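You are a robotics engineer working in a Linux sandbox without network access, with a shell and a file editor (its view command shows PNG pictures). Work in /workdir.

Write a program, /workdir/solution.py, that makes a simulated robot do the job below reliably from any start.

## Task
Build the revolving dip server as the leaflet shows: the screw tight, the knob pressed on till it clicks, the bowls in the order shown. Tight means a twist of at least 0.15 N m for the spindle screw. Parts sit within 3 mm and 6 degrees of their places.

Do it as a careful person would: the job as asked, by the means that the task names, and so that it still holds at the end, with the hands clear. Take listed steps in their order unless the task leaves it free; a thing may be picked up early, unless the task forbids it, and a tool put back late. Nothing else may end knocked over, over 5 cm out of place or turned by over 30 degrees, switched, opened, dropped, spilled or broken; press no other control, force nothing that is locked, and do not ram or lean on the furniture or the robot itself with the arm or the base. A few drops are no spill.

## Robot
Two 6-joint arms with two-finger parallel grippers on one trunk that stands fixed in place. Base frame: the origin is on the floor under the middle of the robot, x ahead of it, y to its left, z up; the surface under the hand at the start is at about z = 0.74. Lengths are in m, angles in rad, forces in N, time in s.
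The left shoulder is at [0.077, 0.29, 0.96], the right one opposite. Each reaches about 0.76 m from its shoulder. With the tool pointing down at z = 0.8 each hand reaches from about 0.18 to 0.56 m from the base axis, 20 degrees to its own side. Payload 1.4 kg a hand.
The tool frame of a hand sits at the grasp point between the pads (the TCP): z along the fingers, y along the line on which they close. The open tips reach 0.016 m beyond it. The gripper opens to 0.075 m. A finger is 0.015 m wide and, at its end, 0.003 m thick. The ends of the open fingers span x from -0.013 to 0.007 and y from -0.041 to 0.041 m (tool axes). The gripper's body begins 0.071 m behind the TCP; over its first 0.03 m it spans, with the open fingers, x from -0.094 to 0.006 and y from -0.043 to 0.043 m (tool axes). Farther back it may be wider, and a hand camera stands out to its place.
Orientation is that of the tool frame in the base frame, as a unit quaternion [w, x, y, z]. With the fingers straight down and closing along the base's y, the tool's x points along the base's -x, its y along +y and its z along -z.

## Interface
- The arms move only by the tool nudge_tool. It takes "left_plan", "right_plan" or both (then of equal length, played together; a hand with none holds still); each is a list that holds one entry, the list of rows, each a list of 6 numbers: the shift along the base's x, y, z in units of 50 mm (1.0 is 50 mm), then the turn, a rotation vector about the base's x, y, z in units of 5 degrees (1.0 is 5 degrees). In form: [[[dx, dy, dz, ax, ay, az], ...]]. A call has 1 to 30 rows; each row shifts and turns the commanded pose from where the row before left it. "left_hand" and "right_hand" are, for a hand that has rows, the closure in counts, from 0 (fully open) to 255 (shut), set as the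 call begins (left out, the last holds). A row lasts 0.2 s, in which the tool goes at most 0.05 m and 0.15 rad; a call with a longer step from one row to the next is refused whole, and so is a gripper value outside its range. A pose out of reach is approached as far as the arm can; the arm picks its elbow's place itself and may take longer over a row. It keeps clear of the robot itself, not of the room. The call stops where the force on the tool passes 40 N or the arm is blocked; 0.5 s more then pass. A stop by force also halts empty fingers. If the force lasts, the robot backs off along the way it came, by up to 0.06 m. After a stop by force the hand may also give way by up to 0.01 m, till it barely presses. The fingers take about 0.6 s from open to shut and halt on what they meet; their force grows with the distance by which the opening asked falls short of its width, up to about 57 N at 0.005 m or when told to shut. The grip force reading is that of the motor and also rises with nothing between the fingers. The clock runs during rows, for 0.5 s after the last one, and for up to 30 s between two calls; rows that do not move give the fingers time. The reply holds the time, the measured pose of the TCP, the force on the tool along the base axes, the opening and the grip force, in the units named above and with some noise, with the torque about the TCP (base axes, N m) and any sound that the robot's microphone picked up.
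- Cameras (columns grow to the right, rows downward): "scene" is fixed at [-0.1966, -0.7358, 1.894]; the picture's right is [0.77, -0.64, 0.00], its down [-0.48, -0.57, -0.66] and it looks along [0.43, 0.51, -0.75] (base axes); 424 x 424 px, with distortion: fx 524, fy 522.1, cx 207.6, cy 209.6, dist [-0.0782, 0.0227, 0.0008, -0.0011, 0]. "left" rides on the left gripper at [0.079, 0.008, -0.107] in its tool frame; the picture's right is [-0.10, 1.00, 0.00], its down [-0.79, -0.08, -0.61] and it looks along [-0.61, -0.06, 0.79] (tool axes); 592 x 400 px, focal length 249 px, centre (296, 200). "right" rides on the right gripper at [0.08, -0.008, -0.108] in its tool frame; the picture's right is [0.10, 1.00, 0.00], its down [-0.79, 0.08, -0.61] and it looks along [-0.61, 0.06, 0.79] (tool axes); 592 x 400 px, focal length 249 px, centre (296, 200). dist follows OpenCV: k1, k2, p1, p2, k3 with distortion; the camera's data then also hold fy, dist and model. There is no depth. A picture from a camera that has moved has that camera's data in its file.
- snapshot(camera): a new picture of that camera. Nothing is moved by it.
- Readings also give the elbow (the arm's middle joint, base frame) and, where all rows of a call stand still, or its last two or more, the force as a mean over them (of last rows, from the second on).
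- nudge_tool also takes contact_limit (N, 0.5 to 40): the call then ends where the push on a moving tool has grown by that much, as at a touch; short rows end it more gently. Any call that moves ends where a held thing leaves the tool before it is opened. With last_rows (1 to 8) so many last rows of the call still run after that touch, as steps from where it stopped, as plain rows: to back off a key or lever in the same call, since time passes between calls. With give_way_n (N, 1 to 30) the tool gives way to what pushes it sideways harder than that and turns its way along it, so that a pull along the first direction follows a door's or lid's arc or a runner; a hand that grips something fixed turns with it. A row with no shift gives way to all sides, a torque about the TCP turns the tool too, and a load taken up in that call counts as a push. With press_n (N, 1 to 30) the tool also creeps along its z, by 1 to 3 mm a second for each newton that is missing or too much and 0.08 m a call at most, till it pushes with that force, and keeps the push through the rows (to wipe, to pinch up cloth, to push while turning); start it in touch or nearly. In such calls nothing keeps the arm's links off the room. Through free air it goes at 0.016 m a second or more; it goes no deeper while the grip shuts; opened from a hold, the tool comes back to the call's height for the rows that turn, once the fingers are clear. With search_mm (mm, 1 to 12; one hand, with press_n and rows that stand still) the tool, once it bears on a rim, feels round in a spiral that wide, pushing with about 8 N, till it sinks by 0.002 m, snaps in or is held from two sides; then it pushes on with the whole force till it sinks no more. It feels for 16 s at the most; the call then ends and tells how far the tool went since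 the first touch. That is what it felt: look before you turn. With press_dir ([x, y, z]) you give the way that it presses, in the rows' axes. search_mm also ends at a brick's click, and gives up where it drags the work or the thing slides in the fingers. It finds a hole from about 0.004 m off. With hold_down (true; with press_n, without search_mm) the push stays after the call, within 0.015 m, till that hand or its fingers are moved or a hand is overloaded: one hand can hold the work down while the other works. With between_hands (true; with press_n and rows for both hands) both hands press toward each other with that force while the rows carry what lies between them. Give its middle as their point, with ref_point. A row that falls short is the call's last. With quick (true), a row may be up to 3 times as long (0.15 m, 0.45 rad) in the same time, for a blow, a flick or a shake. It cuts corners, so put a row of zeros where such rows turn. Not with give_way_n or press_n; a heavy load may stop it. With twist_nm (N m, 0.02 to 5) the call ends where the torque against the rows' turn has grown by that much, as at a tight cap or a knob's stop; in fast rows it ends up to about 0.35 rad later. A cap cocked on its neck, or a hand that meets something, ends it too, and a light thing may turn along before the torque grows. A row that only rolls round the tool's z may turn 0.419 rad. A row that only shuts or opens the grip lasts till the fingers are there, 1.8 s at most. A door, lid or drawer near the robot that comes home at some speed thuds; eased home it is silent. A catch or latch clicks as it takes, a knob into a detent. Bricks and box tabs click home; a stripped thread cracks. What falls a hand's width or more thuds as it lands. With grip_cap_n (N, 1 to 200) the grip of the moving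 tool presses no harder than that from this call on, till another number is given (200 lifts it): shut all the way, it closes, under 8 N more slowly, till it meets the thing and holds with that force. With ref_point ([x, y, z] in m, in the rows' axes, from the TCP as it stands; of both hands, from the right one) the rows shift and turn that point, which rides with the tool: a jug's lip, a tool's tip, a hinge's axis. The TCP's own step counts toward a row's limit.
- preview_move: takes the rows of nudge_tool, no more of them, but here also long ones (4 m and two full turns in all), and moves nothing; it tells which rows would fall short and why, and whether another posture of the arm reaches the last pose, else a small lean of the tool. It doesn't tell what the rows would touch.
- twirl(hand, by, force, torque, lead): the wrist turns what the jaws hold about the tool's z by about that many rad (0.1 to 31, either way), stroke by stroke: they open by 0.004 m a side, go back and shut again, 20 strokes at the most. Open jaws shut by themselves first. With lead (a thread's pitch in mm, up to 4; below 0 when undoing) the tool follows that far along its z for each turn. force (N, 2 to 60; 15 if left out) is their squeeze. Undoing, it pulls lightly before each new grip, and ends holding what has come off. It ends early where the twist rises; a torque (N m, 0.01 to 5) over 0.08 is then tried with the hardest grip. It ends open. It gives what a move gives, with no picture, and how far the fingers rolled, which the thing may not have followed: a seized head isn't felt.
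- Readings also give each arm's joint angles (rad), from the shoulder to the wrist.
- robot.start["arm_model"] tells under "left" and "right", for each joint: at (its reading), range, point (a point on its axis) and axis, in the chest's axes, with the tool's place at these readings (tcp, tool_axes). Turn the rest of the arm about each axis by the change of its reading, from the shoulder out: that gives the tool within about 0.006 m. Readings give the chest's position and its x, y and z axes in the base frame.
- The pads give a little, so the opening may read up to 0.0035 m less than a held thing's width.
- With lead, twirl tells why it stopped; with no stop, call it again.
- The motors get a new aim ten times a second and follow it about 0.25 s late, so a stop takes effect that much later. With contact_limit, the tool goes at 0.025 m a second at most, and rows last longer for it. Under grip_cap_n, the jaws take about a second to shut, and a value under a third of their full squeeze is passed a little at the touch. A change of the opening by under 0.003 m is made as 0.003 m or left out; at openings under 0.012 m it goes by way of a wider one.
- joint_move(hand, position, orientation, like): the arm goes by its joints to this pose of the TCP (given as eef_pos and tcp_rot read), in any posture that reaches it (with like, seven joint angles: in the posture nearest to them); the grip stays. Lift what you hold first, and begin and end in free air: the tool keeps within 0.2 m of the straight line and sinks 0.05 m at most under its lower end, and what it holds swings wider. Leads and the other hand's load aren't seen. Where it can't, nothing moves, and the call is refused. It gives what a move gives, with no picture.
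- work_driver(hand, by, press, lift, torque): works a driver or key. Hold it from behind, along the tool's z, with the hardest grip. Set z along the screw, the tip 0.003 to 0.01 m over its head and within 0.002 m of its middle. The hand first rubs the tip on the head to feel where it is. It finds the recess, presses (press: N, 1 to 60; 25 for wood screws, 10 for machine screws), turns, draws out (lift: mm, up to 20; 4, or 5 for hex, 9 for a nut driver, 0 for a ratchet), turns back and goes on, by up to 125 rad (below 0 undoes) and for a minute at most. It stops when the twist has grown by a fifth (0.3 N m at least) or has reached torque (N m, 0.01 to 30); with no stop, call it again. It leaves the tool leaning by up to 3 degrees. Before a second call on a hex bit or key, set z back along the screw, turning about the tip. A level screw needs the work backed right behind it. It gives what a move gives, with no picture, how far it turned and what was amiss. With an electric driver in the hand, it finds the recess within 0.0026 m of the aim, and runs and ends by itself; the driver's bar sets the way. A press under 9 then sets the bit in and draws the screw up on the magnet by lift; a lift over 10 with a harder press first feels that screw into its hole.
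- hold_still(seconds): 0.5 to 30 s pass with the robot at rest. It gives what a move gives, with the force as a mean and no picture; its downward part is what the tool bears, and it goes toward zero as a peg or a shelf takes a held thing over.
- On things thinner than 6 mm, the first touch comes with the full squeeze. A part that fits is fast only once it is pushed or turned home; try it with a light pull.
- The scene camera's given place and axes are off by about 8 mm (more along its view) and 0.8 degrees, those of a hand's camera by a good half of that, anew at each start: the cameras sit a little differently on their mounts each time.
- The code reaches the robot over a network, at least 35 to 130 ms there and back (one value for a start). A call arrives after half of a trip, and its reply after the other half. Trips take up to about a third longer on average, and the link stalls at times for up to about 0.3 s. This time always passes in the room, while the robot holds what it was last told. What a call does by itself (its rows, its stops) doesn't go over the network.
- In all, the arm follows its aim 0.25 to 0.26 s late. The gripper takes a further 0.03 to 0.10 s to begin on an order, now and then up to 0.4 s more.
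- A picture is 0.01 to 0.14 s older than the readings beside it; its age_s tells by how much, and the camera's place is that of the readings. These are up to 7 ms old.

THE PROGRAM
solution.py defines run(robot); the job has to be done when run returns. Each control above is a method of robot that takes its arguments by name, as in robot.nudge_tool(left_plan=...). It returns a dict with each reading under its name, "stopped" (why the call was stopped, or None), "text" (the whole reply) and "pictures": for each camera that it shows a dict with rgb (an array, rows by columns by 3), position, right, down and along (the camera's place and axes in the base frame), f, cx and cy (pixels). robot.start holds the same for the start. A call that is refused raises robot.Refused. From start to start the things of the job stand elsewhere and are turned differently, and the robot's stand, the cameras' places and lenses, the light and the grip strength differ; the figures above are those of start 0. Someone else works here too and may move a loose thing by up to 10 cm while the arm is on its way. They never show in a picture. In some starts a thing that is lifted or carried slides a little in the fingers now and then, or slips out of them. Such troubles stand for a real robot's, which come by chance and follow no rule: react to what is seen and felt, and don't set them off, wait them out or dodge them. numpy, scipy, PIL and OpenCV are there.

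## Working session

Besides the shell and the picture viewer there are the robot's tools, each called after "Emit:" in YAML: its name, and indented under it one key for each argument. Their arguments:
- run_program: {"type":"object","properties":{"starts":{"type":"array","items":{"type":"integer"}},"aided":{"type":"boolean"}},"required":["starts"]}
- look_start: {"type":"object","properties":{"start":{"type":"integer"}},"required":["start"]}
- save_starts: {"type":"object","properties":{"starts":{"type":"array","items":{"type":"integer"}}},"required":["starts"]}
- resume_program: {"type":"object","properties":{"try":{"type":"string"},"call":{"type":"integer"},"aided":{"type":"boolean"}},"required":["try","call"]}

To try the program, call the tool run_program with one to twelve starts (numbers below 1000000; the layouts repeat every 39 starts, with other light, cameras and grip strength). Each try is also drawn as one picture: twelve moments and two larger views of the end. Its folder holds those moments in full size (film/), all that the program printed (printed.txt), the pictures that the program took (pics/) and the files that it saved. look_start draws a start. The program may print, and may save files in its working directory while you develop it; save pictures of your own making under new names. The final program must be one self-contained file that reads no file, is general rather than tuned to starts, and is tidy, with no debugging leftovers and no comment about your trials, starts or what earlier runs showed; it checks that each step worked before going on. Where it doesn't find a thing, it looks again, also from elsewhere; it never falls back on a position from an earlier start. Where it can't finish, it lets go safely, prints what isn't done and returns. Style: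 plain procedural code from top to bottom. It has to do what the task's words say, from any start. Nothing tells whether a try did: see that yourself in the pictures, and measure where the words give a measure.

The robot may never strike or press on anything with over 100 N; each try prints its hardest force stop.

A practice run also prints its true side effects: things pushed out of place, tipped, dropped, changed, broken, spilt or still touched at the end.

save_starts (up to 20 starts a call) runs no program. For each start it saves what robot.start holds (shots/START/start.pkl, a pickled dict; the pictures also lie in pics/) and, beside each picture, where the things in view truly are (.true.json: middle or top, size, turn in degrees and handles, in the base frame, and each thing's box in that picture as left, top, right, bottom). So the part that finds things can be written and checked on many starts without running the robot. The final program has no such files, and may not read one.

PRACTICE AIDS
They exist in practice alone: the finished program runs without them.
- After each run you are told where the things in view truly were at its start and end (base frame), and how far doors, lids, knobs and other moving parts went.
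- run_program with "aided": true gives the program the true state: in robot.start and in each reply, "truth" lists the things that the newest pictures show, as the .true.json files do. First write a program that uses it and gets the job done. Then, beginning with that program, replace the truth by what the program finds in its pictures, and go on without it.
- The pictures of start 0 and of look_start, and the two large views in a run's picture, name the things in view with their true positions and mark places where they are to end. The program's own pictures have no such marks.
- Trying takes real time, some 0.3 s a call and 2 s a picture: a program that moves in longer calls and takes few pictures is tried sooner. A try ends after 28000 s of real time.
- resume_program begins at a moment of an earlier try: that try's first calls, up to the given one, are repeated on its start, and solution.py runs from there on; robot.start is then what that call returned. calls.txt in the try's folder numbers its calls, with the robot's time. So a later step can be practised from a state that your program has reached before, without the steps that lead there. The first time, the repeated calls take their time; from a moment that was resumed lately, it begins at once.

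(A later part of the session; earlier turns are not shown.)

```bash
cd /workdir && cat src/h_job.py
```

```text
# ---------------------------------------------------------------- the job

def look_about(hand):
    """Nine pictures of the hand's half of the table; each new search takes them from elsewhere."""
    shift, swing = [(0, 0), (0.04, 0.4), (-0.03, -0.4)][W.searches % 3]
    views = []
    for x, y, yaw in ((0.18, 0.15, 0), (0.02, 0.15, 0), (-0.14, 0.15, 0), (-0.16, 0.05, -80), (-0.2, 0.28, -80),
                      (-0.21, 0.34, 80), (-0.15, 0.38, 0), (0.02, 0.38, 0), (0.18, 0.38, 0)):
        target = W.middle + [x + shift, (y + shift) * SIDE[hand], 0]
        veer = np.clip((yaw * DEG * SIDE[hand] or swing) - bearing(hand, target), -1.5, 1.5)
        views.append(overlook(hand, target, 0.36, veer))
    return [view for view in views if view]


def list_parts(views, sought=None):
    """Renews the maps and the list of loose parts."""
    map_table(views)
    W.loose, W.stale = take_stock(views, 0.012, sought), False
    name_woods([part for part in W.loose if part.kind == "bowl"])
    for part in W.loose:
        part.seen = None
    known = sum(relief_of(part) for part in W.loose if part.kind != "washer") + near(W.base, 0.115)
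    W.clutter = grown(grown(~W.bare & ~grown(known > 0, 0.008), -0.004), 0.004)
    note('stock', [(p.kind, p.p.round(3), 'lies' * int(lies(p))) for p in W.loose])  #D


def calibrate_and_survey():
    """Calibrates both arms on the base and looks over the table; the pictures, or None if the base has moved."""
    first, views = find_base(), []
    W.middle = W.base
    for hand in sorted(SIDE, key=lambda hand: hand != first):
        if not calibrate_arm(hand, [(0.25, 0, 0), (0.22, 60, 0), (0.22, -60, 0), (0.24, 0, 30), (0.2, -30, 10)]):
            return None
        own = look_about(hand)
        learn_tint(hand, own)
        views += own
    earlier, p, _ = W.sightings[0]
    eye = place_camera(earlier, W.arm[first].model)
    for tilt in (15 * DEG, 30 * DEG):
        view = overlook(first, W.base + 0.02 * UP, 0.25, 0, tilt)
        found = view and fit_base(view, W.base, 0.016)
        note('same base', found and ((found.p - eye[0] - eye[1] @ p) * 1e3).round(1))  #D
        if found and norm(found.p - eye[0] - eye[1] @ p) < 0.006:
            return views
    return None


def get_to_know(robot):
    """Learns where the hands truly are, and finds all parts."""
    begin(robot)
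    for _ in range(4):
        views = calibrate_and_survey()
        if views:
            break
    else:
        raise Unfinished("the arms could not be calibrated on the base")
    for view in views:
        develop(view)
    map_table(views)
    note_landmarks(take_stock(views, 0.016))
    update_models()
    W.sightings, W.landmarks = [], []
    for view in views:
        develop(view)
    list_parts(views)


def search(kind):
    """Looks over the whole table anew."""
    note('SEARCH', kind)  #D
    hands = sorted(SIDE, key=lambda hand: W.arm[hand].parked)
    find_server(hands[0])
    list_parts([view for hand in hands for view in look_about(hand)], kind)
    W.searches += 1


def out_of_reach(p):
    return np.hypot(max(0, apart(p, shoulder("left")) - 0.44), max(0, apart(p, shoulder("right")) - 0.5))


def draw_base_near():
    """Slides the base by its spindle over bare table to where both arms reach it better, if there is such a place."""
    room = elbow_room((W.bare & (W.ground < TABLE + 0.001)) | near(W.base, 0.112))
    apart_from_tall = elbow_room((relief() < 0.772) | near(W.base, 0.105))
    goals = [W.base + shift for shift in lattice(0.18, 0.005) if cell(apart_from_tall, W.base + shift) > 0.125
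             and cell(room, np.linspace(W.base, W.base + shift, 20)).min() > 0.105]
    goal = min(goals + [W.base], key=lambda p: out_of_reach(p) + 0.1 * apart(p, W.base))
    note('drag', W.base, goal, out_of_reach(W.base), out_of_reach(goal))  #D
    if out_of_reach(W.base) - out_of_reach(goal) < 0.04:
        return
    weigh_obstacles()
    point = 0.05 * UP
    ways = [(sum(stance_cost(hand, p + point, 0.022, yaw, tilt) for p in (W.base, goal)), hand, yaw, tilt)
            for hand, yaw, tilt in product(SIDE, YAWS, TILTS[7:])]
    cost, hand, yaw, tilt = min(ways)
    R = attitude(yaw, tilt)
    point -= R @ pad(R)
    if cost == np.inf:
        return
    open_jaws(hand, 0.022)
    travel(hand, W.base + point + 0.05 * UP, R)
    approach(hand, W.base + point + 0.035 * UP, R, 0.01)
    if fit_server(look(hand), 0.02):
        if descend(hand, W.base + point, R, 0.025) and shut_jaws(hand, 0.0136, 40):
            beyond = goal + 0.02 * unit(goal - W.base)
            follow(hand, [(p + point, R) for p in np.linspace(W.base, beyond, 8)[1:]], 0.01)
            follow(hand, [tool_pose(hand)], 0.01)
            W.bare |= near(W.base, 0.112)
            W.base = at_height(tool_pose(hand)[0] - point, TABLE)
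            note('dragged', W.base, goal)  #D
        open_jaws(hand, 0.022)
        rise(hand, 0.04)
    find_server(hand)


def choose_move(seat):
    """The next move toward filling a seat, or None. Glides that lie come last."""
    parts = [part for part in W.loose if part.kind == seat.kind and part.wood == seat.wood]
    if seat.kind == "glide":
        parts = [part for part in parts if not lies(part)] or parts
        for part in parts:
            if lies(part) and not part.ball_seen:
                find_ball(part)
    move = best_move(parts, seat) if parts else None
    if parts and (move is None or move.cost > 38):
        move = clearing_move(move.loose if move else parts[0], seat, move.cost if move else np.inf) or move
    if move is None:
        note('NO WAY', seat.kind, [part.p for part in parts])  #D
        W.empty += [middle_of(part) for part in parts]
        W.stale = True
    return move


def bring(move, seat):
    """Takes a part to a free spot or into its seat. The top hides the server, so the empty hand looks there first."""
    note('move', move.loose.kind, move.hand, '%.1f' % move.cost, move.loose.p.round(3), np.degrees([*angles_of(move.take), *angles_of(move.put), move.grasp.skew]).round(), move.goal and move.goal.p.round(3))  #D
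    hand, yaw, is_top = move.hand, angles_of(move.put)[0], move.loose.kind == "top"
    seen = is_top and come_to_seat(hand, seat, move.put)
    if is_top and not seen:
        W.barred.append((hand, place_of(seat), move.put))
        return
    if not take(move):
        return
    W.heard, lag = [], W.arm[hand].lag
    rise(hand, 0.035 if is_top else 0.018)
    if is_top:
        approach(hand, *tool_pose(hand), 0.005)
    fit_held(look(hand))
    truth('lifted', move.loose.kind, in_hand(hand, tool_pose(hand)))  #D
    R = upright(hand, yaw)
    if move.goal:
        put_down(hand, move.goal, move.put)
    else:
        if is_top:
            seen = travel(hand, seen.p + (KINDS["top"].entry + 0.025) * UP - R @ W.arm[hand].held.p, R) and seen
        else:
            seen = come_to_seat(hand, seat, R)
        if seen and insert(hand, seat, yaw, seen.p):
            leave_in_seat(hand, seat, lag)
        else:
            note('NOT IN', seat.kind)  #D
            W.barred.append((hand, place_of(seat), move.put))
            set_aside(hand)
    if is_top:
        W.arm[hand].lag = lag


def leave_in_seat(hand, seat, lag):
    """Lets go of a part in its seat, after pressing it home if it is the knob, and makes sure that it sits."""
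    if seat.kind == "knob":
        press(hand, range(8, 37, 4))
    part = in_hand(hand, tool_pose(hand))
    if seat.kind == "top":
        W.arm[hand].lag, W.base_yaw = lag, np.arctan2(part.R[1, 0], part.R[0, 0])
        follow(hand, [tool_pose(hand)], 0.005)
    let_go(hand)
    W.fitted.append(seat)
    home = sits(look(hand), seat)
    truth('released', seat.kind, part)  #D
    if not home:
        check_seats(hand, [seat])


def install(seat):
    """Fits a part in a seat, and starts over where it slips, isn't found or doesn't sit."""
    if is_fitted(seat.kind, seat.offset): return  #D
    checkpoint(seat.kind)  #D
    last_search = W.searches + 7
    for _ in range(24):
        if seat in W.fitted or W.stale and W.searches == last_search:
            break
        if W.stale:
            search(seat.kind)
        move = choose_move(seat)
        try:
            if move:
                bring(move, seat)
        except Slipped:
            place = in_hand(move.hand, tool_pose(move.hand)).p
            note('SLIPPED', seat.kind, place)  #D
            W.arm[move.hand].lag = LAG
            let_go(move.hand)
            if apart(place, place_of(seat)) < 0.02:
                check_seats(move.hand, [seat])
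            else:
                W.stale = True
    if seat not in W.fitted:
        raise Unfinished(f"the {seat.wood + ' ' if seat.wood else ''}{seat.kind} could not be fitted")


def install_all(seats):
    """Fits some parts in their order, then makes sure that they all still sit."""
    if is_fitted('top') and seats[0].kind == 'glide': return  #D
    for _ in range(3):
        for seat in seats:
            install(seat)
        check_seats(min(SIDE, key=lambda hand: W.arm[hand].parked), seats)
        if all(seat in W.fitted for seat in seats):
            return
    raise Unfinished(f"the {seats[0].kind}s did not stay in their places")


PITCH, THREAD = 0.00125, 0.0067  # how far the screw goes down in a turn, and in all


def screw_pose(hand, height, veer, tilt):
    R = attitude(bearing(hand, W.base) + veer, tilt)
    return at_height(W.base, height) - R @ pad(R), R


def tighten(seat):
    """Turns the screw down with the fingers till it holds against their twist twice running; False if it is gone."""
    if getattr(W, 'tight', False): return True  #D
    checkpoint('tighten')  #D
    hand, spec = min(SIDE, key=lambda hand: apart(shoulder(hand), W.base)), KINDS["screw"]
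    for sweep, tilt in product(np.radians([90, 75, 60, 45, 30]), np.radians([14, 20, 26, 32])):
        if min(slack(hand, *screw_pose(hand, 0.84, veer, tilt)) for veer in np.linspace(-sweep, sweep, 7)) > 0.04:
            break
    turns, stops, misses, absent = 0.0, 0, 0, 0
    open_jaws(hand, spec.width)
    while turns < 10 and misses < 5:
        seat.offset = 0, 0, spec.seat - min(PITCH * turns, THREAD)
        height = TABLE + seat.offset[2] + spec.grip[0] - 0.0015
        travel(hand, *screw_pose(hand, height + 0.03, sweep, tilt))
        approach(hand, *screw_pose(hand, height + 0.016, sweep, tilt), 0.01)
        view = look(hand)
        server = fit_server(view) or fit_server(view, 0.02, 36)
        if server is None:
            misses += 1
            find_server(hand)
            continue
        height += server.p[2] - TABLE
        force, limit = (28, {}) if turns <= 4.2 else (200, {"twist_nm": 0.27 if turns < 7 else 0.19})
        poses = [screw_pose(hand, height, veer, tilt) for veer in np.arange(sweep, -sweep - 0.01, -7 * DEG)]
        if descend(hand, *poses[0], 0.0105) and shut_jaws(hand, spec.width, force):
            start = wrap(angles_of(tool_pose(hand)[1])[0] - bearing(hand, W.base))
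            follow(hand, poses[1:], **limit)
            stroke = start - wrap(angles_of(tool_pose(hand)[1])[0] - bearing(hand, W.base))
            stops = stops + 1 if "torque" in (W.reply["stopped"] or "") else 0
            turns += max(stroke / (2 * np.pi), 0.05)
            note('stroke', '%.0f %.2f' % (stroke / DEG, turns), W.reply[hand + '_wrist_torque'], opening(hand), W.reply[hand + '_finger_force'], [(t['yaw'], t['foot_top_z']) for t in true('screw') + true('base')])  #D
        else:
            note('MISSED HEAD', opening(hand), tool_pose(hand)[0] - screw_pose(hand, height, sweep, tilt)[0])  #D
            misses, absent = misses + 1, absent + (opening(hand) < 0.003)
        open_jaws(hand, spec.width)
        rise(hand, 0.025)
        if absent > 1:
            return False
        if stops > 1 and (stroke < 30 * DEG or stops > 3):
            seat.offset = 0, 0, spec.seat - THREAD
            if not sits(look(hand), seat):
                check_seats(hand, [seat])
            if seat not in W.fitted:
                break
            W.tight = True  #D
            return True
    raise Unfinished("the screw did not come tight")


def fasten():
    """Sets the screw in and tightens it; starts over if it has fallen out."""
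    for _ in range(3):
        seat = seat_for("screw")
        install(seat)
        seat = [s for s in W.fitted if s.kind == 'screw'][0]  #D
        if tighten(seat):
            return
        W.fitted.remove(seat)
        W.stale = True
    raise Unfinished("the screw did not stay in the spindle")


def click_knob(seat):
    """Takes hold of the knob again and presses it till it has clicked."""
    if is_fitted('bowl', RECESSES[0]): return  #D
    for _ in range(3):
        if clicked():
            return
        W.fitted.remove(seat)
        move = best_move([loose_part("knob", place_of(seat), np.eye(3))], seat)
        if move and take(move):
            press(move.hand, range(12, 45, 4))
            let_go(move.hand)
        W.fitted.append(seat)
    if not clicked():
        raise Unfinished("the knob did not click")


def build():
    install_all([seat_for("glide", pocket) for pocket in POCKETS] + [seat_for("bush")])
    install(seat_for("top"))
    install(seat_for("washer"))
    fasten()
    knob = seat_for("knob")
    install(knob)
    click_knob(knob)
    install_all([seat_for("bowl", recess, wood) for recess, wood in zip(RECESSES, WOODS)])


def withdraw():
    """Puts down whatever is still held and takes both hands clear."""
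    for hand, arm in W.arm.items():
        try:
            if arm.held:
                set_aside(hand)
            if not arm.parked:
                park(hand)
        except (Unfinished, W.robot.Refused) as trouble:
            open_jaws(hand, 0.06)
            print(f"The {hand} hand has let go but may not be clear: {trouble}.")


def run(robot):
    try:
        get_to_know(robot)
        draw_base_near()
        build()
        print("The dip server is built.")
    except (Unfinished, robot.Refused) as trouble:
        missing = [kind for kind, spec in KINDS.items() if sum(seat.kind == kind for seat in W.fitted) < spec.count]
        print(f"Not done: {trouble}. Still to be fitted: {', '.join(missing) or 'nothing'}.")
    withdraw()
```

```bash
cd /workdir && cat src/f_plan.py | sed -n 1,140p; cat src/b_move.py
```

```text
# ---------------------------------------------------------------- the server and what stands in the way

def seat_for(kind, offset=(0, 0), wood=None):
    return Bag(kind=kind, wood=wood, offset=(offset[0], offset[1], KINDS[kind].seat))


def place_of(seat):
    return W.base + rz(W.base_yaw) @ seat.offset


def is_fitted(kind, offset=(0, 0)):
    return any(seat.kind == kind and apart(seat.offset, offset) < 0.01 for seat in W.fitted)


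def fitted_parts():
    return [Bag(kind=seat.kind, p=place_of(seat), R=np.eye(3)) for seat in W.fitted]


def server_shape():
    """The edges that the server shows as far as it is built."""
    if is_fitted("top"):
        rings = [ring for ring in TOP.rings
                 if not is_fitted("bowl", ring[:2]) and ring[2] > 0.015 * is_fitted("washer")]
        bodies = [[(r, z + seat.offset[2], *seat.offset[:2]) for r, z in KINDS[seat.kind].shape.bodies[0]]
                  for seat in W.fitted if seat.kind in ("knob", "bowl")]
        rings = [(x, y, radius, z + KINDS["top"].seat, sign, True) for x, y, radius, z, sign, _ in rings]
        return Bag(bodies=bodies, rings=rings, polarity=0, sunk=KINDS["top"].seat + TOP_FACE - 0.001)
    rings = [(*ring[:2], 0.0109, 0.0301, -1, False) if is_fitted("glide", ring[:2]) else ring
             for ring in BASE_POCKETS.rings]
    rings.append((0, 0, 0.00705, 0.0668, 1, False) if is_fitted("bush") else BASE.rings[-1])
    return Bag(bodies=BASE.bodies, rings=rings, polarity=1)


def in_hand(hand, tool):
    """The part that a hand holds, as it stands at a pose of the tool."""
    held = W.arm[hand].held
    return Bag(kind=held.kind, p=tool[0] + tool[1] @ held.p, R=tool[1] @ held.R)


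def behind(view, parts):
    """The view with all that some parts cover left out."""
    cover = np.zeros_like(view.hidden)
    for part in parts:
        uv = project(view, part.p + KINDS[part.kind].hull @ part.R.T)
        cv2.fillConvexPoly(cover, cv2.convexHull(np.round(np.clip(uv, -2000, 2000)).astype(np.int32)), 1)
    return Bag(**{**vars(view), "hidden": view.hidden | cv2.dilate(cover, np.ones((5, 5), np.uint8))})


def clear_view(view, part):
    """The view without the knob and the bowls that stand between the camera and a part."""
    return behind(view, [other for other in fitted_parts() if other.kind in ("knob", "bowl")
                         and apart(other.p, view.eye[0]) < apart(part.p, view.eye[0]) - 0.01])


def fit_server(view, span=0.008, swing=6, least=0.5):
    """Full pose of the server as this picture has it, or None if it scores less than least.

    The search goes over a span and a swing in degrees; of turns that look alike, it takes the smallest.
    """
    shape, place = server_shape(), W.base
    view = behind(view, [in_hand(view.hand, view.grip)] if W.arm[view.hand].held else [])
    if span > 0.01:
        rim = Bag(bodies=[], rings=shape.rings[:1], polarity=0) if is_fitted("top") else BASE_RIM
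        shifts = lattice(span, 0.002 if span < 0.05 else 0.003)
        place = place + shifts[edge_match(view, rim, (place, np.eye(3)), shifts).argmax()]
    shifts, swings = lattice(0.008, 0.0016), np.arange(-swing, swing + 1, 1.5)
    match = np.array([edge_match(view, shape, (place, rz(W.base_yaw + a * DEG)), shifts) for a in swings])
    match -= 0.012 * np.minimum(abs(swings[:, None]) / min(swing, 45), 1) + 1.5 * np.linalg.norm(shifts, axis=1)
    i, j = np.unravel_index(match.argmax(), match.shape)
    start = place + shifts[j], rz(W.base_yaw + swings[i] * DEG)
    found = fit(view, shape, start, [0.003, 0.003, 0.003, 0.012, 0.012, 0.03])
    note('   server %.2f %d' % (found.score, found.count), ((found.p - W.base) * 1e3).round(1), turn_vector(found.R @ rz(-W.base_yaw)).round(3))  #D
    if found.score < least or found.count < (40 if span < 0.01 else 70):
        return None
    W.base, W.base_yaw = at_height(found.p, TABLE), W.base_yaw + turn_vector(found.R @ rz(-W.base_yaw))[2]
    return found


def support():
    """Map of the heights at which a loose part can rest."""
    if not is_fitted("top"):
        return np.where(near(W.base, 0.1), TABLE + BASE_FACE, W.ground)
    recesses = sum(near(place_of(seat_for("bowl", recess)), 0.0216) for recess in RECESSES)
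    face = np.where(recesses, KINDS["bowl"].seat, KINDS["top"].seat + TOP_FACE)
    return np.where(near(W.base, 0.115), TABLE + face, W.ground)


def relief_of(part):
    """Map of a part's heights."""
    spec = KINDS[part.kind]
    if lies(part):
        cells = sum(near(part.p + s * part.R[:, 2], spec.radius) for s in np.linspace(0.004, spec.height - 0.004, 5))
        return (cells > 0) * (middle_of(part)[2] + spec.radius)
    return np.max([near(part.p, radius) * (part.p[2] + height) for radius, height in spec.tiers], 0)


def relief(without=None):
    """Map of the heights of all solid things; what is not known counts as tall."""
    if W.ground is None:
        return np.full((len(GRID_X), len(GRID_Y)), 0.85)
    unknown = ~grown(W.region, 0.02) & (GRID_X[:, None] > W.middle[0] + 0.16)
    heights = np.maximum(np.maximum(support(), 0.847 * (W.key | unknown)), near(W.base, 0.007) * (TABLE + SPINDLE_TOP))
    heights[:, abs(GRID_Y - W.middle[1]) > 0.585] = 0.885  # furniture beside the table
    for part in fitted_parts() + W.loose:
        if part is not without:
            heights = np.maximum(heights, relief_of(part))
    return heights


# ---------------------------------------------------------------- choosing hand and attitude

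TILT_STEP = 5 * DEG
TILTS, YAWS = np.arange(-7, 14) * TILT_STEP, np.arange(24) * 15 * DEG
PLAY = 0.014  # how much wider than a part the jaws open


def pad(R):
    """The point between the fingertips, in tool axes, that meets a part's axis, 5.5 mm over their lowest corner."""
    up = R[2]
    x, corner = 0.0005 - 0.004 * up[0], 0.0058 if up[0] < 0 else -0.0048
    return np.array([x, 0, 0.0158]) + up * (0.0055 - (x - corner) * up[0])


def weigh_obstacles(without=None):
    """Readies the maps against which attitudes are judged, each with the cost of reaching into it."""
    solid = relief(without)
    rough = np.maximum(solid, 0.76 * (W.clutter & ~(near(middle_of(without), 0.02) if without else False)))
    rims = (solid < MAT + 0.001) | is_fitted("top") & (solid == support())
    solid = solid - 0.005 * rims  # a fingertip may come to rest on the edge of a board or a recess
    W.obstacles = [(spread(solid, 0.0025), np.inf), (spread(rough, 0.0025), 15), (spread(rough, 0.0075), 5),
                   (spread(rough, 0.0125), 1.5)]
    W.costs = {}


def stance_cost(hand, point, width, yaw, tilt):
    """How awkward it is to have the fingertips at a point in this attitude."""
    veer, R = wrap(yaw - bearing(hand, point)), attitude(yaw, tilt)
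    if abs(veer) > 106 * DEG:


# ---------------------------------------------------------------- maps of the table

CELL = 0.0025
GRID_X, GRID_Y = np.arange(0.1, 0.85, CELL), np.arange(-0.65, 0.72, CELL)


def cell(grid, points):
    """Values of a map of the table under points."""
    i = np.clip(((points[..., 0] - GRID_X[0]) / CELL + 0.5).astype(int), 0, len(GRID_X) - 1)
    j = np.clip(((points[..., 1] - GRID_Y[0]) / CELL + 0.5).astype(int), 0, len(GRID_Y) - 1)
    return grid[i, j]


def distances(p):
    return np.hypot(GRID_X[:, None] - p[0], GRID_Y - p[1])


def near(p, radius):
    return (GRID_X[:, None] - p[0]) ** 2 + (GRID_Y - p[1]) ** 2 < radius ** 2


def disc(radius, inner=-1.0):
    s = np.arange(-int(radius), int(radius) + 1)
    r = np.hypot(s[:, None], s)
    mask = ((r <= radius) & (r > inner)).astype(np.float32)
    return mask / mask.sum()


def average(values, kernel):
    return cv2.filter2D(values.astype(np.float32), -1, kernel, borderType=cv2.BORDER_CONSTANT)


def spread(grid, distance):
    """Each cell takes the highest value within a distance or, below zero, the lowest."""
    kernel = (disc(abs(distance) / CELL + 0.01) > 0).astype(np.uint8)
    return (cv2.dilate if distance > 0 else cv2.erode)(grid.astype(np.float32), kernel)


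def grown(mask, distance):
    return spread(mask, distance) > 0


def elbow_room(mask):
    """How far each cell of a mask is from the mask's edge."""
    return cv2.distanceTransform(np.pad(mask, 1).astype(np.uint8), cv2.DIST_L2, 5)[1:-1, 1:-1] * CELL


def circle(radius, z, count=36, x=0.0, y=0.0):
    a = (np.arange(count) + 0.5) * 2 * np.pi / count
    return np.c_[x + radius * np.cos(a), y + radius * np.sin(a), np.full(count, z)]


# ---------------------------------------------------------------- the hand's shape, in tool axes

CAMERA = np.array([0.079, 0, -0.107])
FINGER_EDGES = [[(-4.8, 0, 15.8), (-17, 0, 3), (-55, 0, -39.5)], [(-4.8, 2.6, 15.8), (-17, 4, 3), (-55, 4, -39.5)],
                [(0, 0, 15.8), (5.8, 0, 15.8), (5.8, 0, -60)],
                [(0, 2.6, 15.8), (5.8, 2.6, 15.8), (5.6, 7.5, -10.7), (5.5, 21.5, -43.5), (6, 30, -62)]]
FINGER_POINTS = np.vstack([np.linspace(a, b, 2 + int(norm(np.subtract(a, b)) / 8))
                           for edge in FINGER_EDGES for a, b in zip(edge, edge[1:])]) / 1000
BODY_POINTS = np.vstack(
    [[(x, y, -0.064) for x in np.linspace(-0.098, 0.012, 9) for y in np.linspace(-0.048, 0.048, 7)],
     [(x, y, z) for x in (-0.098, 0.014) for y in np.linspace(-0.05, 0.05, 7) for z in (-0.08, -0.1, -0.12)]]
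    + [circle(r, z, 10, x) for r, z, x in ((0.012, -0.085, 0.079), (0.026, -0.1, 0.079), (0.026, -0.12, 0.085),
                                           (0.018, -0.105, 0.045), (0.055, -0.14, -0.044), (0.05, -0.18, -0.044))])


@lru_cache(64)
def hand_points(width):
    finger = FINGER_POINTS + [0, width / 2, 0]
    return np.vstack([finger, finger * [1, -1, 1], BODY_POINTS])


# ---------------------------------------------------------------- motion

RUN_UP = np.array([0.022, 0.04, 0.04, -0.08, -0.025, 0])  # each joint comes from the side that a descent keeps
LAG = np.array([3, 14, 5, -7, -5, 0]) / 1000
STIFFNESS = np.array([80, 80, 80, 10, 10, 10])


def send(hand, rows, width=None, **options):
    """One nudge_tool call; rows are shifts in m and turns in rad. False if it ended early."""
    arm = W.arm[hand]
    options[hand + "_plan"] = [[[float(v) for v in np.r_[r[:3] / 0.05, r[3:] / (5 * DEG)]] for r in rows]]
    if width is not None:
        options[hand + "_hand"] = int(round(255 * (1 - np.clip(width / 0.075, 0, 1))))
    W.reply = W.robot.nudge_tool(**options)
    text = W.reply["text"]
    if W.reply["stopped"] or "out of reach" in text:
        arm.command = read_pose(hand)
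    else:
        for r in rows:
            arm.command = arm.command[0] + r[:3], turn(r[3:]) @ arm.command[1]
    W.heard += [line for line in text.splitlines() if line.startswith("heard")]
    if arm.held and (opening(hand) < 0.4 * arm.held.gripped or "left the tool" in text):
        raise Slipped(f"the {arm.held.kind} slipped from the fingers")
    return not (W.reply["stopped"] or "robot's body" in text or "leant on" in text)


def still(count):
    return [np.zeros(6)] * count


def rows_to(start, goal, pace):
    shift, spin = goal[0] - start[0], turn_vector(goal[1] @ start[1].T)
    count = int(max(1, np.ceil(norm(shift) / pace), np.ceil(norm(spin) / 0.125)))
    return [np.r_[shift, spin] / count] * count


def drive(hand, joints, pace=0.04, **options):
    """Commands the arm through sets of joint angles; False if it was stopped."""
    last, rows = W.arm[hand].command, []
    for q in joints:
        goal = forward(hand, np.clip(q, JOINT_LOW - 0.04, JOINT_HIGH + 0.03))
        rows += rows_to(last, goal, pace)
        last = goal
    return all(send(hand, rows[i:i + 30], **options) for i in range(0, len(rows), 30))


def follow(hand, poses, pace=0.04, **options):
    """Moves the tool through true poses; False if it was stopped."""
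    return drive(hand, [motor_angles(hand, p, R) + W.arm[hand].lag for p, R in poses], pace, **options)


def sink(hand, depth, pace=0.004):
    """Lowers the tool straight down; False if it was stopped."""
    count = int(np.clip(np.ceil(abs(depth) / pace), 1, 30))
    return send(hand, [np.r_[0, 0, -depth / count, 0, 0, 0]] * count)


def lower(hand, depth):
    """Lowers the tool in short stages till it has gone a depth or is held up."""
    start, stages = tool_pose(hand)[0][2], int(max(1, np.ceil(depth / 0.012)))
    for k in range(1, stages + 1):
        if not sink(hand, depth / stages) or start - tool_pose(hand)[0][2] < k * depth / stages - 0.006:
            break


def pulled_in(hand, p, R):
    """The place nearest to p, toward the shoulder or else away from it, that the tool reaches."""
    for back in np.r_[np.arange(0, 0.15, 0.004), -np.arange(0, 0.1, 0.004)]:
        q = p - back * heading(bearing(hand, p))
        if slack(hand, q, R) > -0.02:
            return q
    return p


def rise(hand, height):
    """Lifts the tool straight up till it has gained a height, as far as its reach allows."""
    (p, R), aim = tool_pose(hand), 0.0
    for _ in range(3):
        short = p[2] + height - tool_pose(hand)[0][2]
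        if short < 0.004:
            break
        follow(hand, [(pulled_in(hand, p + (aim + s * (short + 0.005)) * UP, R), R) for s in (0.5, 1)], 0.009)
        aim += short + 0.005


def back_off(hand):
    """After a stop, brings all joints back into their range in one step and draws up, and away from the body."""
    last, (p, R) = W.arm[hand].command, forward(hand, np.clip(read_angles(hand), JOINT_LOW, JOINT_HIGH))
    away = np.r_[0.012 * ("robot's body" in W.reply["text"]), 0, 0.005, 0, 0, 0]
    send(hand, [np.r_[p + 0.015 * UP - last[0], turn_vector(R @ last[1].T)]] + still(1) + [away] * 4, quick=True)


def arc(hand, start, goal, floor):
    """Poses on a way round the shoulder from one pose to another, no lower than floor."""
    ends = []
    for p, R in (start, goal):
        yaw, tilt = angles_of(R)
        side = bearing(hand, p)
        ends.append(np.array([side, apart(p, shoulder(hand)), max(p[2], floor), wrap(yaw - side), tilt]))
    change = ends[1] - ends[0]
    length = norm(change[:3] * [max(ends[0][1], ends[1][1]), 1, 1])
    poses = []
    for s in np.linspace(0, 1, int(max(length / 0.034, norm([change[0] + change[3], change[4]]) / 0.115)) + 2):
        side, r, z, veer, tilt = ends[0] + s * change
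        R = attitude(side + veer, tilt)
        poses.append((pulled_in(hand, at_height(shoulder(hand) + r * heading(side), z), R), R))
    return poses


def travel(hand, p, R):
    """Takes the tool to a pose, no higher than it must go to clear all things; False if its way is barred."""
    arm, other = W.arm[hand], "left" if hand == "right" else "right"
    if not W.arm[other].parked:
        park(other)
    arm.parked = False
    points = hand_points(opening(hand))
    if arm.held:
        points = np.vstack([points, arm.held.p + arm.held.hull @ arm.held.R.T])
    heights = spread(relief(), 0.02) + 0.02
    for _ in range(2):
        start, floor = tool_pose(hand), 0.0
        way = arc(hand, start, (p, R), floor)
        for place, axes in (pose for a, b in zip(way, way[1:]) for pose in (a, ((a[0] + b[0]) / 2, a[1]), b)):
            body = place + points @ axes.T
            floor = max(floor, place[2] + (cell(heights, body) - body[:, 2]).max())
        way = arc(hand, start, (p, R), floor)
        way = way[:1] * (1 + (floor > start[0][2] + 0.005)) + way[1:] + way[-1:] * int(floor > p[2] + 0.005)
        if follow(hand, way + [(pulled_in(hand, p, R), R)], 0.018 if arm.held else 0.04):
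            return True
        back_off(hand)
    return False


def park(hand):
    W.arm["left"].parked = W.arm["right"].parked = True
    R = attitude(0.2 * SIDE[hand], 5 * DEG)
    if not any(travel(hand, np.array([x, 0.41 * SIDE[hand], 0.96]), R) for x in (0.28, 0.32)):
        raise Unfinished(f"the {hand} arm is blocked")
    W.arm[hand].parked = True


def approach(hand, p, R, within):
    """Comes to a pose from above, always the same way, and learns by how much the joints lag."""
    arm, q = W.arm[hand], motor_angles(hand, p, R)
    for gain in (0.9, 0.6, 0.6):
        if not drive(hand, [q + arm.lag - s * RUN_UP for s in (1, 1, 0.65, 0.3, 0, 0)]):
            return False
        lag = arm.lag + gain * (q - inverse(hand, *read_pose(hand))) * [1, 1, 1, 1, 1, 0]
        arm.lag = np.clip(lag, -0.07, 0.07)
        miss = tool_pose(hand)[0] - p
        note('   approach', (rz(bearing(hand, p)).T @ miss * 1e3).round(1))  #D
        if norm(miss * [1, 1, 0.35]) < within:
            break
    return True


def clicked():
    return any("snap" in sound or "click" in sound for sound in W.heard)


def press(hand, forces):
    """Pushes straight down with rising force till a click is heard, then eases off."""
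    rest, q = inverse(hand, *W.arm[hand].command), read_angles(hand)
    lever = np.array([forward(hand, q + dq)[0][2] - forward(hand, q)[0][2] for dq in 1e-4 * np.eye(6)]) / 1e-4
    for force in forces:
        if clicked() or not drive(hand, [rest - force * lever / STIFFNESS] * 2, 0.005):
            break
        st(hand, 'press %d' % force)  #D
    drive(hand, [rest] * 2, 0.01)
```

```bash
cd /workdir && cat src/e_find.py; cat ed.py; cat rs.py; cat build.sh; cut -c1-200 src/xr2.py; cut -c1-200 src/xr.py
```

```text
# ---------------------------------------------------------------- finding the parts

def turned(bodies, rings=(), polarity=0):
    """A shape from measures in mm; its rings are centred: (radius, height, polarity, rear)."""
    return Bag(bodies=[[(r / 1000, z / 1000) for r, z in body] for body in bodies], polarity=polarity,
               rings=[(0, 0, r / 1000, z / 1000, sign, rear) for r, z, sign, rear in rings])


def part_kind(tiers, **more):
    hull = np.vstack([circle(r, z, 24) for r, height in tiers for z in (0, height)])
    return Bag(tiers=tiers, radius=tiers[0][0], height=tiers[-1][1], hull=hull, **more)


RECESSES = [0.080 * heading(-k * 0.4 * np.pi) for k in range(5)]
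TOP_FACE = 0.012
TOP = turned([], [(115, 1000 * TOP_FACE, 0, False), (23.9, 16.9, 0, False), (12, 31, 1, False)])
TOP.rings += [(p[0], p[1], 0.0216, TOP_FACE - 0.0003, 0, False) for p in RECESSES]

# tiers: radius and height of the cylinders that hold a part.
# rests: the ways it can lie, as the lean of its axis in degrees and the height of its foot's middle.
# width, grip, force: the jaws' gap on it, where on its axis they take it (upright, lying), and how hard.
# seat, entry: height of its foot over the base's when it is fitted, and how far it goes in.
# topple: the slant in degrees from which it falls back on its foot.
KINDS = {
    "glide": part_kind(count=6, colour="white", tiers=[(0.0109, 0.021)], rests=[(0, 0), (90, 0.0109)],
                       width=0.0218, grip=(0.0145, 0.0083), force=25, seat=0.0135, entry=0.0075, topple=30,
                       shape=turned([[(10.9, 0), (10.9, 16.6)]], [(5.4, 17.05, 1, False)])),
    "bush": part_kind(count=1, colour="brass", tiers=[(0.0108, 0.046)], rests=[(0, 0), (90, 0.0108)],
                      width=0.0216, grip=(0.0335, 0.036), force=30, seat=0.021, entry=0.043, topple=10,
                      shape=turned([[(10.8, 0), (10.8, 45.8)]], [(7.05, 45.8, 1, False), (7.05, 0, 1, False)])),
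    "top": part_kind(count=1, tiers=[(0.115, TOP_FACE), (0.024, 0.018), (0.018, 0.0325)],
                     width=0.036, grip=(0.027,), force=200, seat=0.035, entry=0.0325, topple=0, shape=TOP),
    "washer": part_kind(count=1, colour="white", tiers=[(0.0148, 0.009)], rests=[(0, 0.006), (0, 0)],
                        width=0.0292, grip=(0.009,), force=25, seat=0.065, entry=0.0025, topple=0,
                        shape=turned([[(14.4, 8.9), (14.4, 9)]], [(4.1, 9, 1, False)])),
    "screw": part_kind(count=1, colour="steel", tiers=[(0.0064, 0.026)], rests=[(0, 0), (79, 0.0029)],
                       width=0.0124, grip=(0.025, 0.022), force=25, seat=0.063, entry=0.011, topple=-1,
                       shape=turned([[(6.2, 18.2), (6.2, 26)], [(1.5, 0), (3.45, 1.5), (3.45, 18.2)]], polarity=1)),
    "knob": part_kind(count=1, colour="brown", tiers=[(0.024, 0.0425)], rests=[(0, 0)],
                      width=0.0476, grip=(0.0235,), force=200, seat=0.054, entry=0.028, topple=0,
                      shape=turned([[(23.8, 0), (23.8, 31), (20.5, 36), (14, 40), (4, 42.5)]], polarity=1)),
    "bowl": part_kind(count=5, colour="wood", tiers=[(0.027, 0.030)], rests=[(0, 0)],
                      width=0.053, grip=(0.0215,), force=20, seat=0.0415, entry=0.006, topple=0,
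                      shape=turned([[(19.8, 0), (23.8, 8), (26.7, 19), (27, 30)]], [(23.9, 30, 1, False)])),
}
LOOSE_GLIDE = turned([[(10.9, 0), (10.9, 16.6)]], [(5.4, 17.05, 0, False), (10.7, 16.6, 0, False), (10.7, 0, 0, False)])
STANDING_SCREW = turned([[(6.2, 18.2), (6.2, 26)]], [(3.2, 26, 0, False)])

# the bowls' woods in the leaflet's order, clockwise from above, with their pinkness, warmth and brightness
WOODS = {"padauk": (0.243, 0.315, -1.12), "oak": (-0.003, 0.3, -0.5), "purpleheart": (0.245, 0.1, -1.07),
         "cherry": (0.097, 0.305, -0.68), "walnut": (0.1, 0.193, -0.95)}


def hues(view):
    """Pinkness, warmth and brightness of each pixel, as logarithms."""
    red, green, blue = np.moveaxis(np.log(cv2.GaussianBlur(view.rgb.astype(np.float32), (0, 0), 0.9) + 4), 2, 0)
    return (red + blue) / 2 - green, (red - blue) / 2, green


def learn_tint(hand, views):
    """Takes the boards' colour in this hand's camera as the measure for all other colours.

    Under any light they and the table make the commonest pair of hues whose warmth differs by 0.2.
    """
    points, pixels = W.middle + [0, 0.25 * SIDE[hand], 0] + lattice(0.22, 0.004), []
    for view in views:
        uv = project(view, points)
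        pixels.append(sample(np.dstack(hues(view)[:2]), uv)[visible(view, uv)])
    pixels = np.vstack(pixels)
    counts, pinks, warms = np.histogram2d(*pixels.T, (np.arange(-0.2, 0.06, 0.005), np.arange(-0.3, 0.6, 0.01)))
    counts = cv2.GaussianBlur(counts, (0, 0), 2)
    pairs = counts[:, :-20] * counts[:, 20:]
    i, j = np.unravel_index(pairs.argmax(), pairs.shape)
    W.arm[hand].tint = np.median(pixels[(abs(pixels - [pinks[i], warms[j]]) < [0.05, 0.08]).all(1)], 0)


def tones(view):
    """The hues of each pixel as they compare with the boards'; also which pixels look like board, table and glare."""
    pink, warm, light = hues(view)
    pink, warm = pink - W.arm[view.hand].tint[0], warm - W.arm[view.hand].tint[1]
    board = (abs(warm) < 0.1) & (abs(pink + 0.02) < 0.048)
    table = (abs(warm - 0.2) < 0.1) & (abs(pink - 0.002) < 0.047)
    red, green, blue = np.moveaxis(cv2.blur(view.rgb, (3, 3)).astype(int), 2, 0)
    glare = np.maximum(red, green) > 228
    table |= glare & (red > green + 2) & (blue < red - 30) & (blue > 130) & (warm > 0.07)
    ground = ((board | table) & (view.hidden == 0) & (light > 4.0)).astype(np.float32)
    light = light - (cv2.blur(light * ground, (71, 71)) + 0.05) / (cv2.blur(ground, (71, 71)) + 0.01)
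    return pink, warm, light, board, table, glare


def coloured(view, name, uv):
    """How far some pixels have a material's colour, from 0 to 1."""
    if not hasattr(view, "masks"):
        pink, warm, light, board, table, glare = tones(view)
        slope = cv2.morphologyEx(view.soft, cv2.MORPH_GRADIENT, np.ones((3, 3), np.uint8)).max(2)
        masks = dict(edge=slope > 0.04, board=board & (light > -0.8) & ~glare, table=table & (light > -0.8),
                     glare=glare, bare=(board | table) & (light > -0.8), blue=warm < -0.22,
                     brass=(pink < -0.11) & (warm > 0.25),
                     white=(abs(warm) < 0.11) & (pink > 0.028) & (light > -0.65) & ~table,
                     steel=(abs(warm) < 0.11) & ((light < -0.45) | (pink > 0.03)),
                     brown=(abs(pink - 0.115) < 0.07) & (abs(warm - 0.19) < 0.11),
                     wood=((pink > 0.05) & (warm > 0.07) | (warm > 0.29) | (light < -1.2)) & (pink > -0.14) & ~table)
        view.masks = {key: mask * np.uint8(255) for key, mask in masks.items()}
    return sample(view.masks[name], uv) / np.float32(255)


def layer(view, name, z):
    """A colour mask laid out on the table's grid at a height, and where the camera sees that grid."""
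    grid = np.stack(np.broadcast_arrays(GRID_X[:, None], GRID_Y[None, :], z), -1)
    uv = project(view, grid)
    seen = visible(view, uv) & (np.linalg.norm(grid - view.eye[0], axis=2) < 1.9 * (view.eye[0][2] - z))
    return coloured(view, name, uv) * seen, seen


def resting(kind, middle, ground, rest, yaw):
    """Pose of a part that rests on the ground with its middle over a point."""
    R = rz(yaw) @ ry(rest[0] * DEG)
    return at_height(middle - R[:, 2] * KINDS[kind].height / 2, ground + rest[1]), R


def loose_part(kind, p, R, **more):
    return Bag(kind=kind, p=p, R=R, wood=None, ball_seen=False, **more)


def middle_of(part):
    return part.p + part.R[:, 2] * KINDS[part.kind].height / 2


def lies(part):
    return part.R[2, 2] < 0.7


def alike(part, other, gap):
    """Whether two fits show a part at one place and resting in one way."""
    agreement = part.R[:, 2] @ other.R[:, 2]
    return (apart(middle_of(part), middle_of(other)) < gap and abs(part.p[2] - other.p[2]) < 0.004
            and (agreement if part.kind == "screw" else abs(agreement)) > 0.85)


def sunk_shape(kind):
    """The shape of a part without what its seat hides."""
    spec = KINDS[kind]
    return Bag(**vars(spec.shape), sunk=spec.entry + 0.0005 if kind in ("glide", "screw", "bowl") else -1)


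def loose_shape(kind, pose):
    if kind == "screw" and pose[1][2, 2] > 0.7:
        return STANDING_SCREW
    return LOOSE_GLIDE if kind == "glide" else KINDS[kind].shape


def colour_match(view, kind, pose, shifts=np.zeros((1, 3))):
    """For each shift of a part, how well its colour fills its outline and ends there."""
    points, normal, _ = outline(view, Bag(**{**vars(loose_shape(kind, pose)), "rings": []}), pose)
    if len(points) < 10:
        return np.zeros(len(shifts))
    colour, uv = KINDS[kind].colour, project(view, points + shifts[:, None])
    step = normal * (0.5 + 0.002 * view.f / ((pose[0] - view.eye[0]) @ view.eye[1][:, 2]))
    inside = uv - step * max(1, KINDS[kind].radius / 0.01)
    return ((coloured(view, colour, inside) - coloured(view, colour, uv + step)) * visible(view, uv)).mean(1)


def settle(view, kind, poses, span, close=False):
    """The best fit of a part near any of some poses. Its merit, by colour and by edges, tells how sure that is.

    Close to the hand its shadow spoils the colours, and a large part shows an error in height.
    """
    shape, tinted = loose_shape(kind, poses[0]), 0.2 if close else 0.5
    heights = (-0.002, 0, 0.002) if close and KINDS[kind].radius > 0.02 else (0,)
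    shifts = lattice(span, 0.001 if close else max(0.001, span / 5), heights)
    match = np.array([tinted * colour_match(view, kind, pose, shifts)
                      + 2 * (1 - tinted) * edge_match(view, shape, pose, shifts) for pose in poses])
    match -= 8 * abs(shifts[:, 2])
    i, j = np.unravel_index(match.argmax(), match.shape)
    found = fit(view, shape, (poses[i][0] + shifts[j], poses[i][1]), [0.003, 0.003, 0.001, 0.01, 0.01, 0.15],
                (4, 3, 2, 2, 1.5) if close else (3, 2, 1.5))
    found.kind, found.view = kind, view
    found.merit = (1 - tinted) * found.score + tinted * colour_match(view, kind, (found.p, found.R))[0]
    return found


def peaks(values, least, gap):
    """Places on the table's grid where values are highest within a gap."""
    places, values = [], values.copy()
    while values.max() > least and len(places) < 14:
        i, j = np.unravel_index(values.argmax(), values.shape)
        places.append(np.array([GRID_X[i], GRID_Y[j], 0.0]))
        cv2.circle(values, (int(j), int(i)), int(gap / CELL), 0, -1)
    return places


def guesses(view, kind, spot, span, close=False):
    """Fits of a part near a point, one for each way that it may rest there."""
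    spec, found, heights = KINDS[kind], [], support()
    for rest in spec.rests:
        ground = float(cell(heights, spot + circle(0 if rest[0] else 0.7 * spec.radius, 0, 8)).max())
        middle = on_plane(view, project(view, spot), ground + rest[1] + np.cos(rest[0] * DEG) * spec.height / 2)
        for yaws in np.arange(0, 180 if kind == "bush" else 360, 20).reshape(-1, 3) if rest[0] else [[0]]:
            found.append(settle(view, kind, [resting(kind, middle, ground, rest, a * DEG) for a in yaws], span, close))
    return found


def detect(view, kind, region):
    """All likely parts of a kind that a picture shows within a region of the table's grid."""
    spec, found = KINDS[kind], []
    level = np.maximum(support(), MAT) + (0.005 if kind == "screw" else spec.height / 2)
    mask, radius = layer(view, spec.colour, level)[0], spec.radius / CELL
    blobs = average(mask, disc(radius)) - 0.7 * average(mask, disc(2.2 * radius + 2, 1.6 * radius + 1))
    for spot in peaks(blobs * region, 0.3, 1.7 * spec.radius + 0.004):
        fits = guesses(view, kind, at_height(spot, cell(level, spot)), 0.004 + spec.height / 5)
        found += [f for f in fits if f.merit > max(0.5, max(g.merit for g in fits) - 0.1) and f.count >= 12]
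    return found


def share(views, name, z):
    """In what share of the pictures each cell of the table's grid has a colour."""
    masks, seen = zip(*[layer(view, name, z) for view in views])
    return sum(masks) / np.maximum(sum(seen), 1)


def map_table(views):
    """Maps the two boards, the bare patches and the blue key."""
    area = (abs(GRID_X[:, None] - W.middle[0]) < 0.32) & (abs(GRID_Y - W.middle[1]) < 0.62)
    board = share(views, "board", MAT) / (1.05 - share(views, "glare", MAT))
    W.ground = np.full(board.shape, TABLE, np.float32)
    for side in (-1, 1):
        cells = grown(grown((board > 0.6) & area & (side * (GRID_Y - W.middle[1]) > 0), -0.0075), 0.0075)
        count, labels, stats, _ = cv2.connectedComponentsWithStats(cells.astype(np.uint8))
        if count > 1:
            largest = labels == 1 + stats[1:, 4].argmax()
            touching = np.unique(labels[cells & grown(grown(largest, 0.06), 0.06)])
            corners = cv2.boxPoints(cv2.minAreaRect(cv2.findNonZero(np.isin(labels, touching).astype(np.uint8))))
            cv2.fillConvexPoly(W.ground, np.round(corners).astype(np.int32), MAT)
    W.bare = np.where(W.ground > TABLE + 0.001, board > 0.4, share(views, "bare", TABLE) > 0.45) & area
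    W.key = grown(grown((share(views, "blue", 0.837) > 0.5) & area, -0.004), 0.008)
    W.region = grown(grown(grown(W.bare, -0.005), 0.045), -0.03) | (W.ground > TABLE + 0.001)


def in_sight(view, part):
    middle = middle_of(part)
    return (visible(view, project(view, middle + circle(KINDS[part.kind].radius, 0, 6))).all()
            and norm(middle - view.eye[0]) < 1.9 * (view.eye[0][2] - middle[2]))


def gather(kind, views, region, gap):
    """Likely parts of a kind; each has the merit that all pictures of its place give it, less the worst."""
    fits, tried, parts = [f for view in views for f in detect(view, kind, region)], [], []
    for f in sorted(fits, key=lambda f: -f.merit * min(f.count, 30)):
        if not cell(region, middle_of(f)) or any(alike(f, g, gap) for g in tried):
            continue
        tried.append(f)
        others = [view for view in views if view is not f.view and in_sight(view, f)]
        seen = [f] + [settle(view, kind, [(f.p, f.R)], 0.6 * gap) for view in others]
        merits = sorted([g.merit for g in seen] + [0.5] * (len(seen) == 1), reverse=True)
        seen = [g for g in seen if g.merit > 0.5]
        best = max(seen, key=lambda g: g.merit ** 3 * g.count)
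        scatter = np.median([apart(middle_of(g), middle_of(best)) for g in seen])
        merit = np.mean(merits[:max(2, len(merits) - 1)]) - 12 * scatter
        parts.append(loose_part(kind, best.p, best.R, seen=seen, merit=merit))
    return parts


def take_stock(views, gap, sought=None):
    """The loose parts; where two claim the same place, the surer one has it. The sought kind may lie on the server."""
    wanted = {kind: spec.count - sum(seat.kind == kind for seat in W.fitted) for kind, spec in KINDS.items()}
    server = near(W.base, 0.115 if is_fitted("top") else 0.1)
    face = server.copy()
    for part in fitted_parts():
        if sought and part.kind != "top" and not (part.kind == "glide" and is_fitted("top")):
            face &= ~near(part.p, KINDS[part.kind].radius + min(KINDS[sought].radius - 0.002, 0.009))
    table = W.region & (near(shoulder("left"), 0.7) | near(shoulder("right"), 0.7))
    found = [part for kind in KINDS if wanted[kind] and kind != "top"
             for part in gather(kind, views, np.where(server, face & (kind == sought), table), gap)]
    found.sort(key=lambda part: 0.12 * sum(apart(p, middle_of(part)) < 0.02 for p in W.empty) - part.merit)
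    parts = []
    for part in found:
        room = all(apart(middle_of(part), middle_of(other))
                   > (0.8 if other.kind == part.kind else 1.05) * (KINDS[part.kind].radius + KINDS[other.kind].radius)
                   for other in parts)
        if room and part.merit > 0.5 and sum(other.kind == part.kind for other in parts) < wanted[part.kind]:
            parts.append(part)
        elif room: note('  spare', part.kind, '%.2f' % part.merit, part.p.round(3), lies(part))  #D
    return parts + (find_top(views) if wanted["top"] else [])


def name_woods(bowls):
    """Gives each loose bowl the wood, of those not yet fitted, that its colour suits."""
    names, looks = [name for name in WOODS if not any(seat.wood == name for seat in W.fitted)], []
    for bowl in bowls:
        pixels = []
        for found in bowl.seen:
            uv = project(found.view, found.p + np.vstack([circle(r, 0.03) for r in (0.008, 0.015, 0.022)]))
            values = sample(np.dstack(tones(found.view)[:3]).astype(np.float32), uv)[visible(found.view, uv)]
            pixels += [v for v in values if v[2] >= np.median(values[:, 2])]
        looks.append(np.median(pixels, 0))
    misfit = [[norm((tone - WOODS[name]) / [0.012, 0.027, 0.11]) ** 2 for name in names] for tone in looks]
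    for i, j in zip(*linear_sum_assignment(np.reshape(misfit, (len(looks), len(names))))):
        bowls[i].wood = names[j]
        note('wood', names[j], looks[i], bowls[i].p)  #D


def note_landmarks(parts):
    """Upright parts that several pictures show tie those pictures together."""
    for part in parts:
        if part.kind in ("glide", "bowl") and not lies(part):
            seen, height = [f for f in part.seen if f.merit > 0.68 and f.count > 20], 0.8 * KINDS[part.kind].height
            rays = [(f.view, f.view.eye[1].T @ (f.p + height * UP - f.view.eye[0]), part.p[2] + height) for f in seen]
            W.landmarks += [rays] * (len(rays) > 1)


def fit_top(view, pose, span):
    """Full pose of the round top as this picture has it, or None."""
    (p, R), rim, shifts = pose, Bag(bodies=[], rings=TOP.rings[:3], polarity=0), lattice(span, 0.002)
    p = p + shifts[edge_match(view, rim, pose, shifts).argmax()]
    shifts, yaws = lattice(0.004, 0.002), np.arange(0, 72, 2) * DEG
    match = np.array([edge_match(view, TOP, (p, R @ rz(a)), shifts) for a in yaws])
    i, j = np.unravel_index(match.argmax(), match.shape)
    found = fit(view, TOP, (p + shifts[j], R @ rz(yaws[i])), [0.006] * 3 + [0.05] * 3, (6, 4, 3, 2, 2, 1.5))
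    return found if found.score > 0.45 and found.count > 70 else None


def find_top(views):
    """The top, as a list of one part or none: a pale disc on a board, or else a large round edge anywhere."""
    pale = share(views, "table", MAT + TOP_FACE)
    disc_match = (average(pale, disc(44)) - 0.6 * average(pale, disc(52, 48))) * grown(W.ground > TABLE + 0.001, 0.02)
    edges = share(views, "edge", MAT + TOP_FACE)
    ring_match = (average(edges, disc(48, 44)) - average(edges, disc(56, 52))) * W.region
    for spot in peaks(disc_match, 0.35, 0.05)[:2] + peaks(ring_match, 0.05, 0.03)[:6]:
        for height in (MAT, TABLE, MAT + 0.016):
            fits = [fit_top(view, (at_height(spot, height), np.eye(3)), 0.024) for view in views
                    if apart(view.eye[0], spot) < 0.3]
            best = max(filter(None, fits), key=lambda found: found.count * found.score, default=None)
            if best and best.score > 0.55:
                return [loose_part("top", best.p, best.R)]
    return []
def sub(f,a,b):
    s=open(f'/workdir/src/{f}.py').read(); assert a in s,(f,a); open(f'/workdir/src/{f}.py','w').write(s.replace(a,b))
def between(f,a,b,new):
    s=open(f'/workdir/src/{f}.py').read(); i=s.index(a); j=s.index(b,i+1) if b else len(s); open(f'/workdir/src/{f}.py','w').write(s[:i]+new+s[j:])
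# python3 rs.py RUN checkpoint_index -> src/xr.py (resume from a checkpoint)
import sys,pickle,base64,os
sys.path.insert(0,'.')
import solution
import __main__
D=pickle.load(open('runs/%s/log.pkl'%sys.argv[1],'rb'))
n,label,blob=D['check'][int(sys.argv[2])]
open('src/xr.py','w').write('''def job(robot):
    restore(robot, %d, %r)
    try:
        build()
        print("The dip server is built.")
    except Unfinished as trouble:
        print("Not done:", trouble)
    withdraw()
def run(robot): dev_run(robot, job)
'''%(n,base64.b64encode(blob).decode()))
print(n,label,len(blob))
#!/bin/bash
# usage: build.sh x1  -> dev build
cat src/[a-h]_*.py src/dev.py src/$1.py > solution.py; python3 -c "import solution"
def job(robot):
    restore(robot, 1052, 'eNrt3QuYXHV98PFzErIJokYpAhalokGCAlLgfWgVnSVcZUnQxHpDDJvswoRc2QshXF4lzVVWUJhAaSothQAVyr0t91kobVV49EUriEBBBKGEi1ZAsSLvJrtJdpPdneuZOXPO5/s83zwk7Mye+Z/v/zdnJrubr2635m+Cfs7OTe4Zl2
    try:
        W.loose = []
        W.fitted.append(seat_for("bowl", RECESSES[4], "walnut"))
        for hand in SIDE:
            W.arm[hand].command, W.arm[hand].parked = read_pose(hand), True
        install_all([s for s in W.fitted if s.kind == "bowl"])
        print("The dip server is built.")
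    except Unfinished as trouble:
        print("Not done:", trouble)
    withdraw()
def run(robot): dev_run(robot, job)
def job(robot):
    restore(robot, 991, 'eNrt3QuYXHV98PFzErIJokYpAhalokGCAlLgfWgVnSVcZUnQxHpDDJvswoRc2QshXF4lzVVWUJhAaSothQAVyr0t91kobVV49EUriEBBBKGEi1ZAsSLvJrtJdpPdneuZOXPO5/s83zwk7Mye+Z/v/zdnJrubr2635m+Cfs7OTe4Zl21
    try:
        build()
        print("The dip server is built.")
    except Unfinished as trouble:
        print("Not done:", trouble)
    withdraw()
def run(robot): dev_run(robot, job)
```

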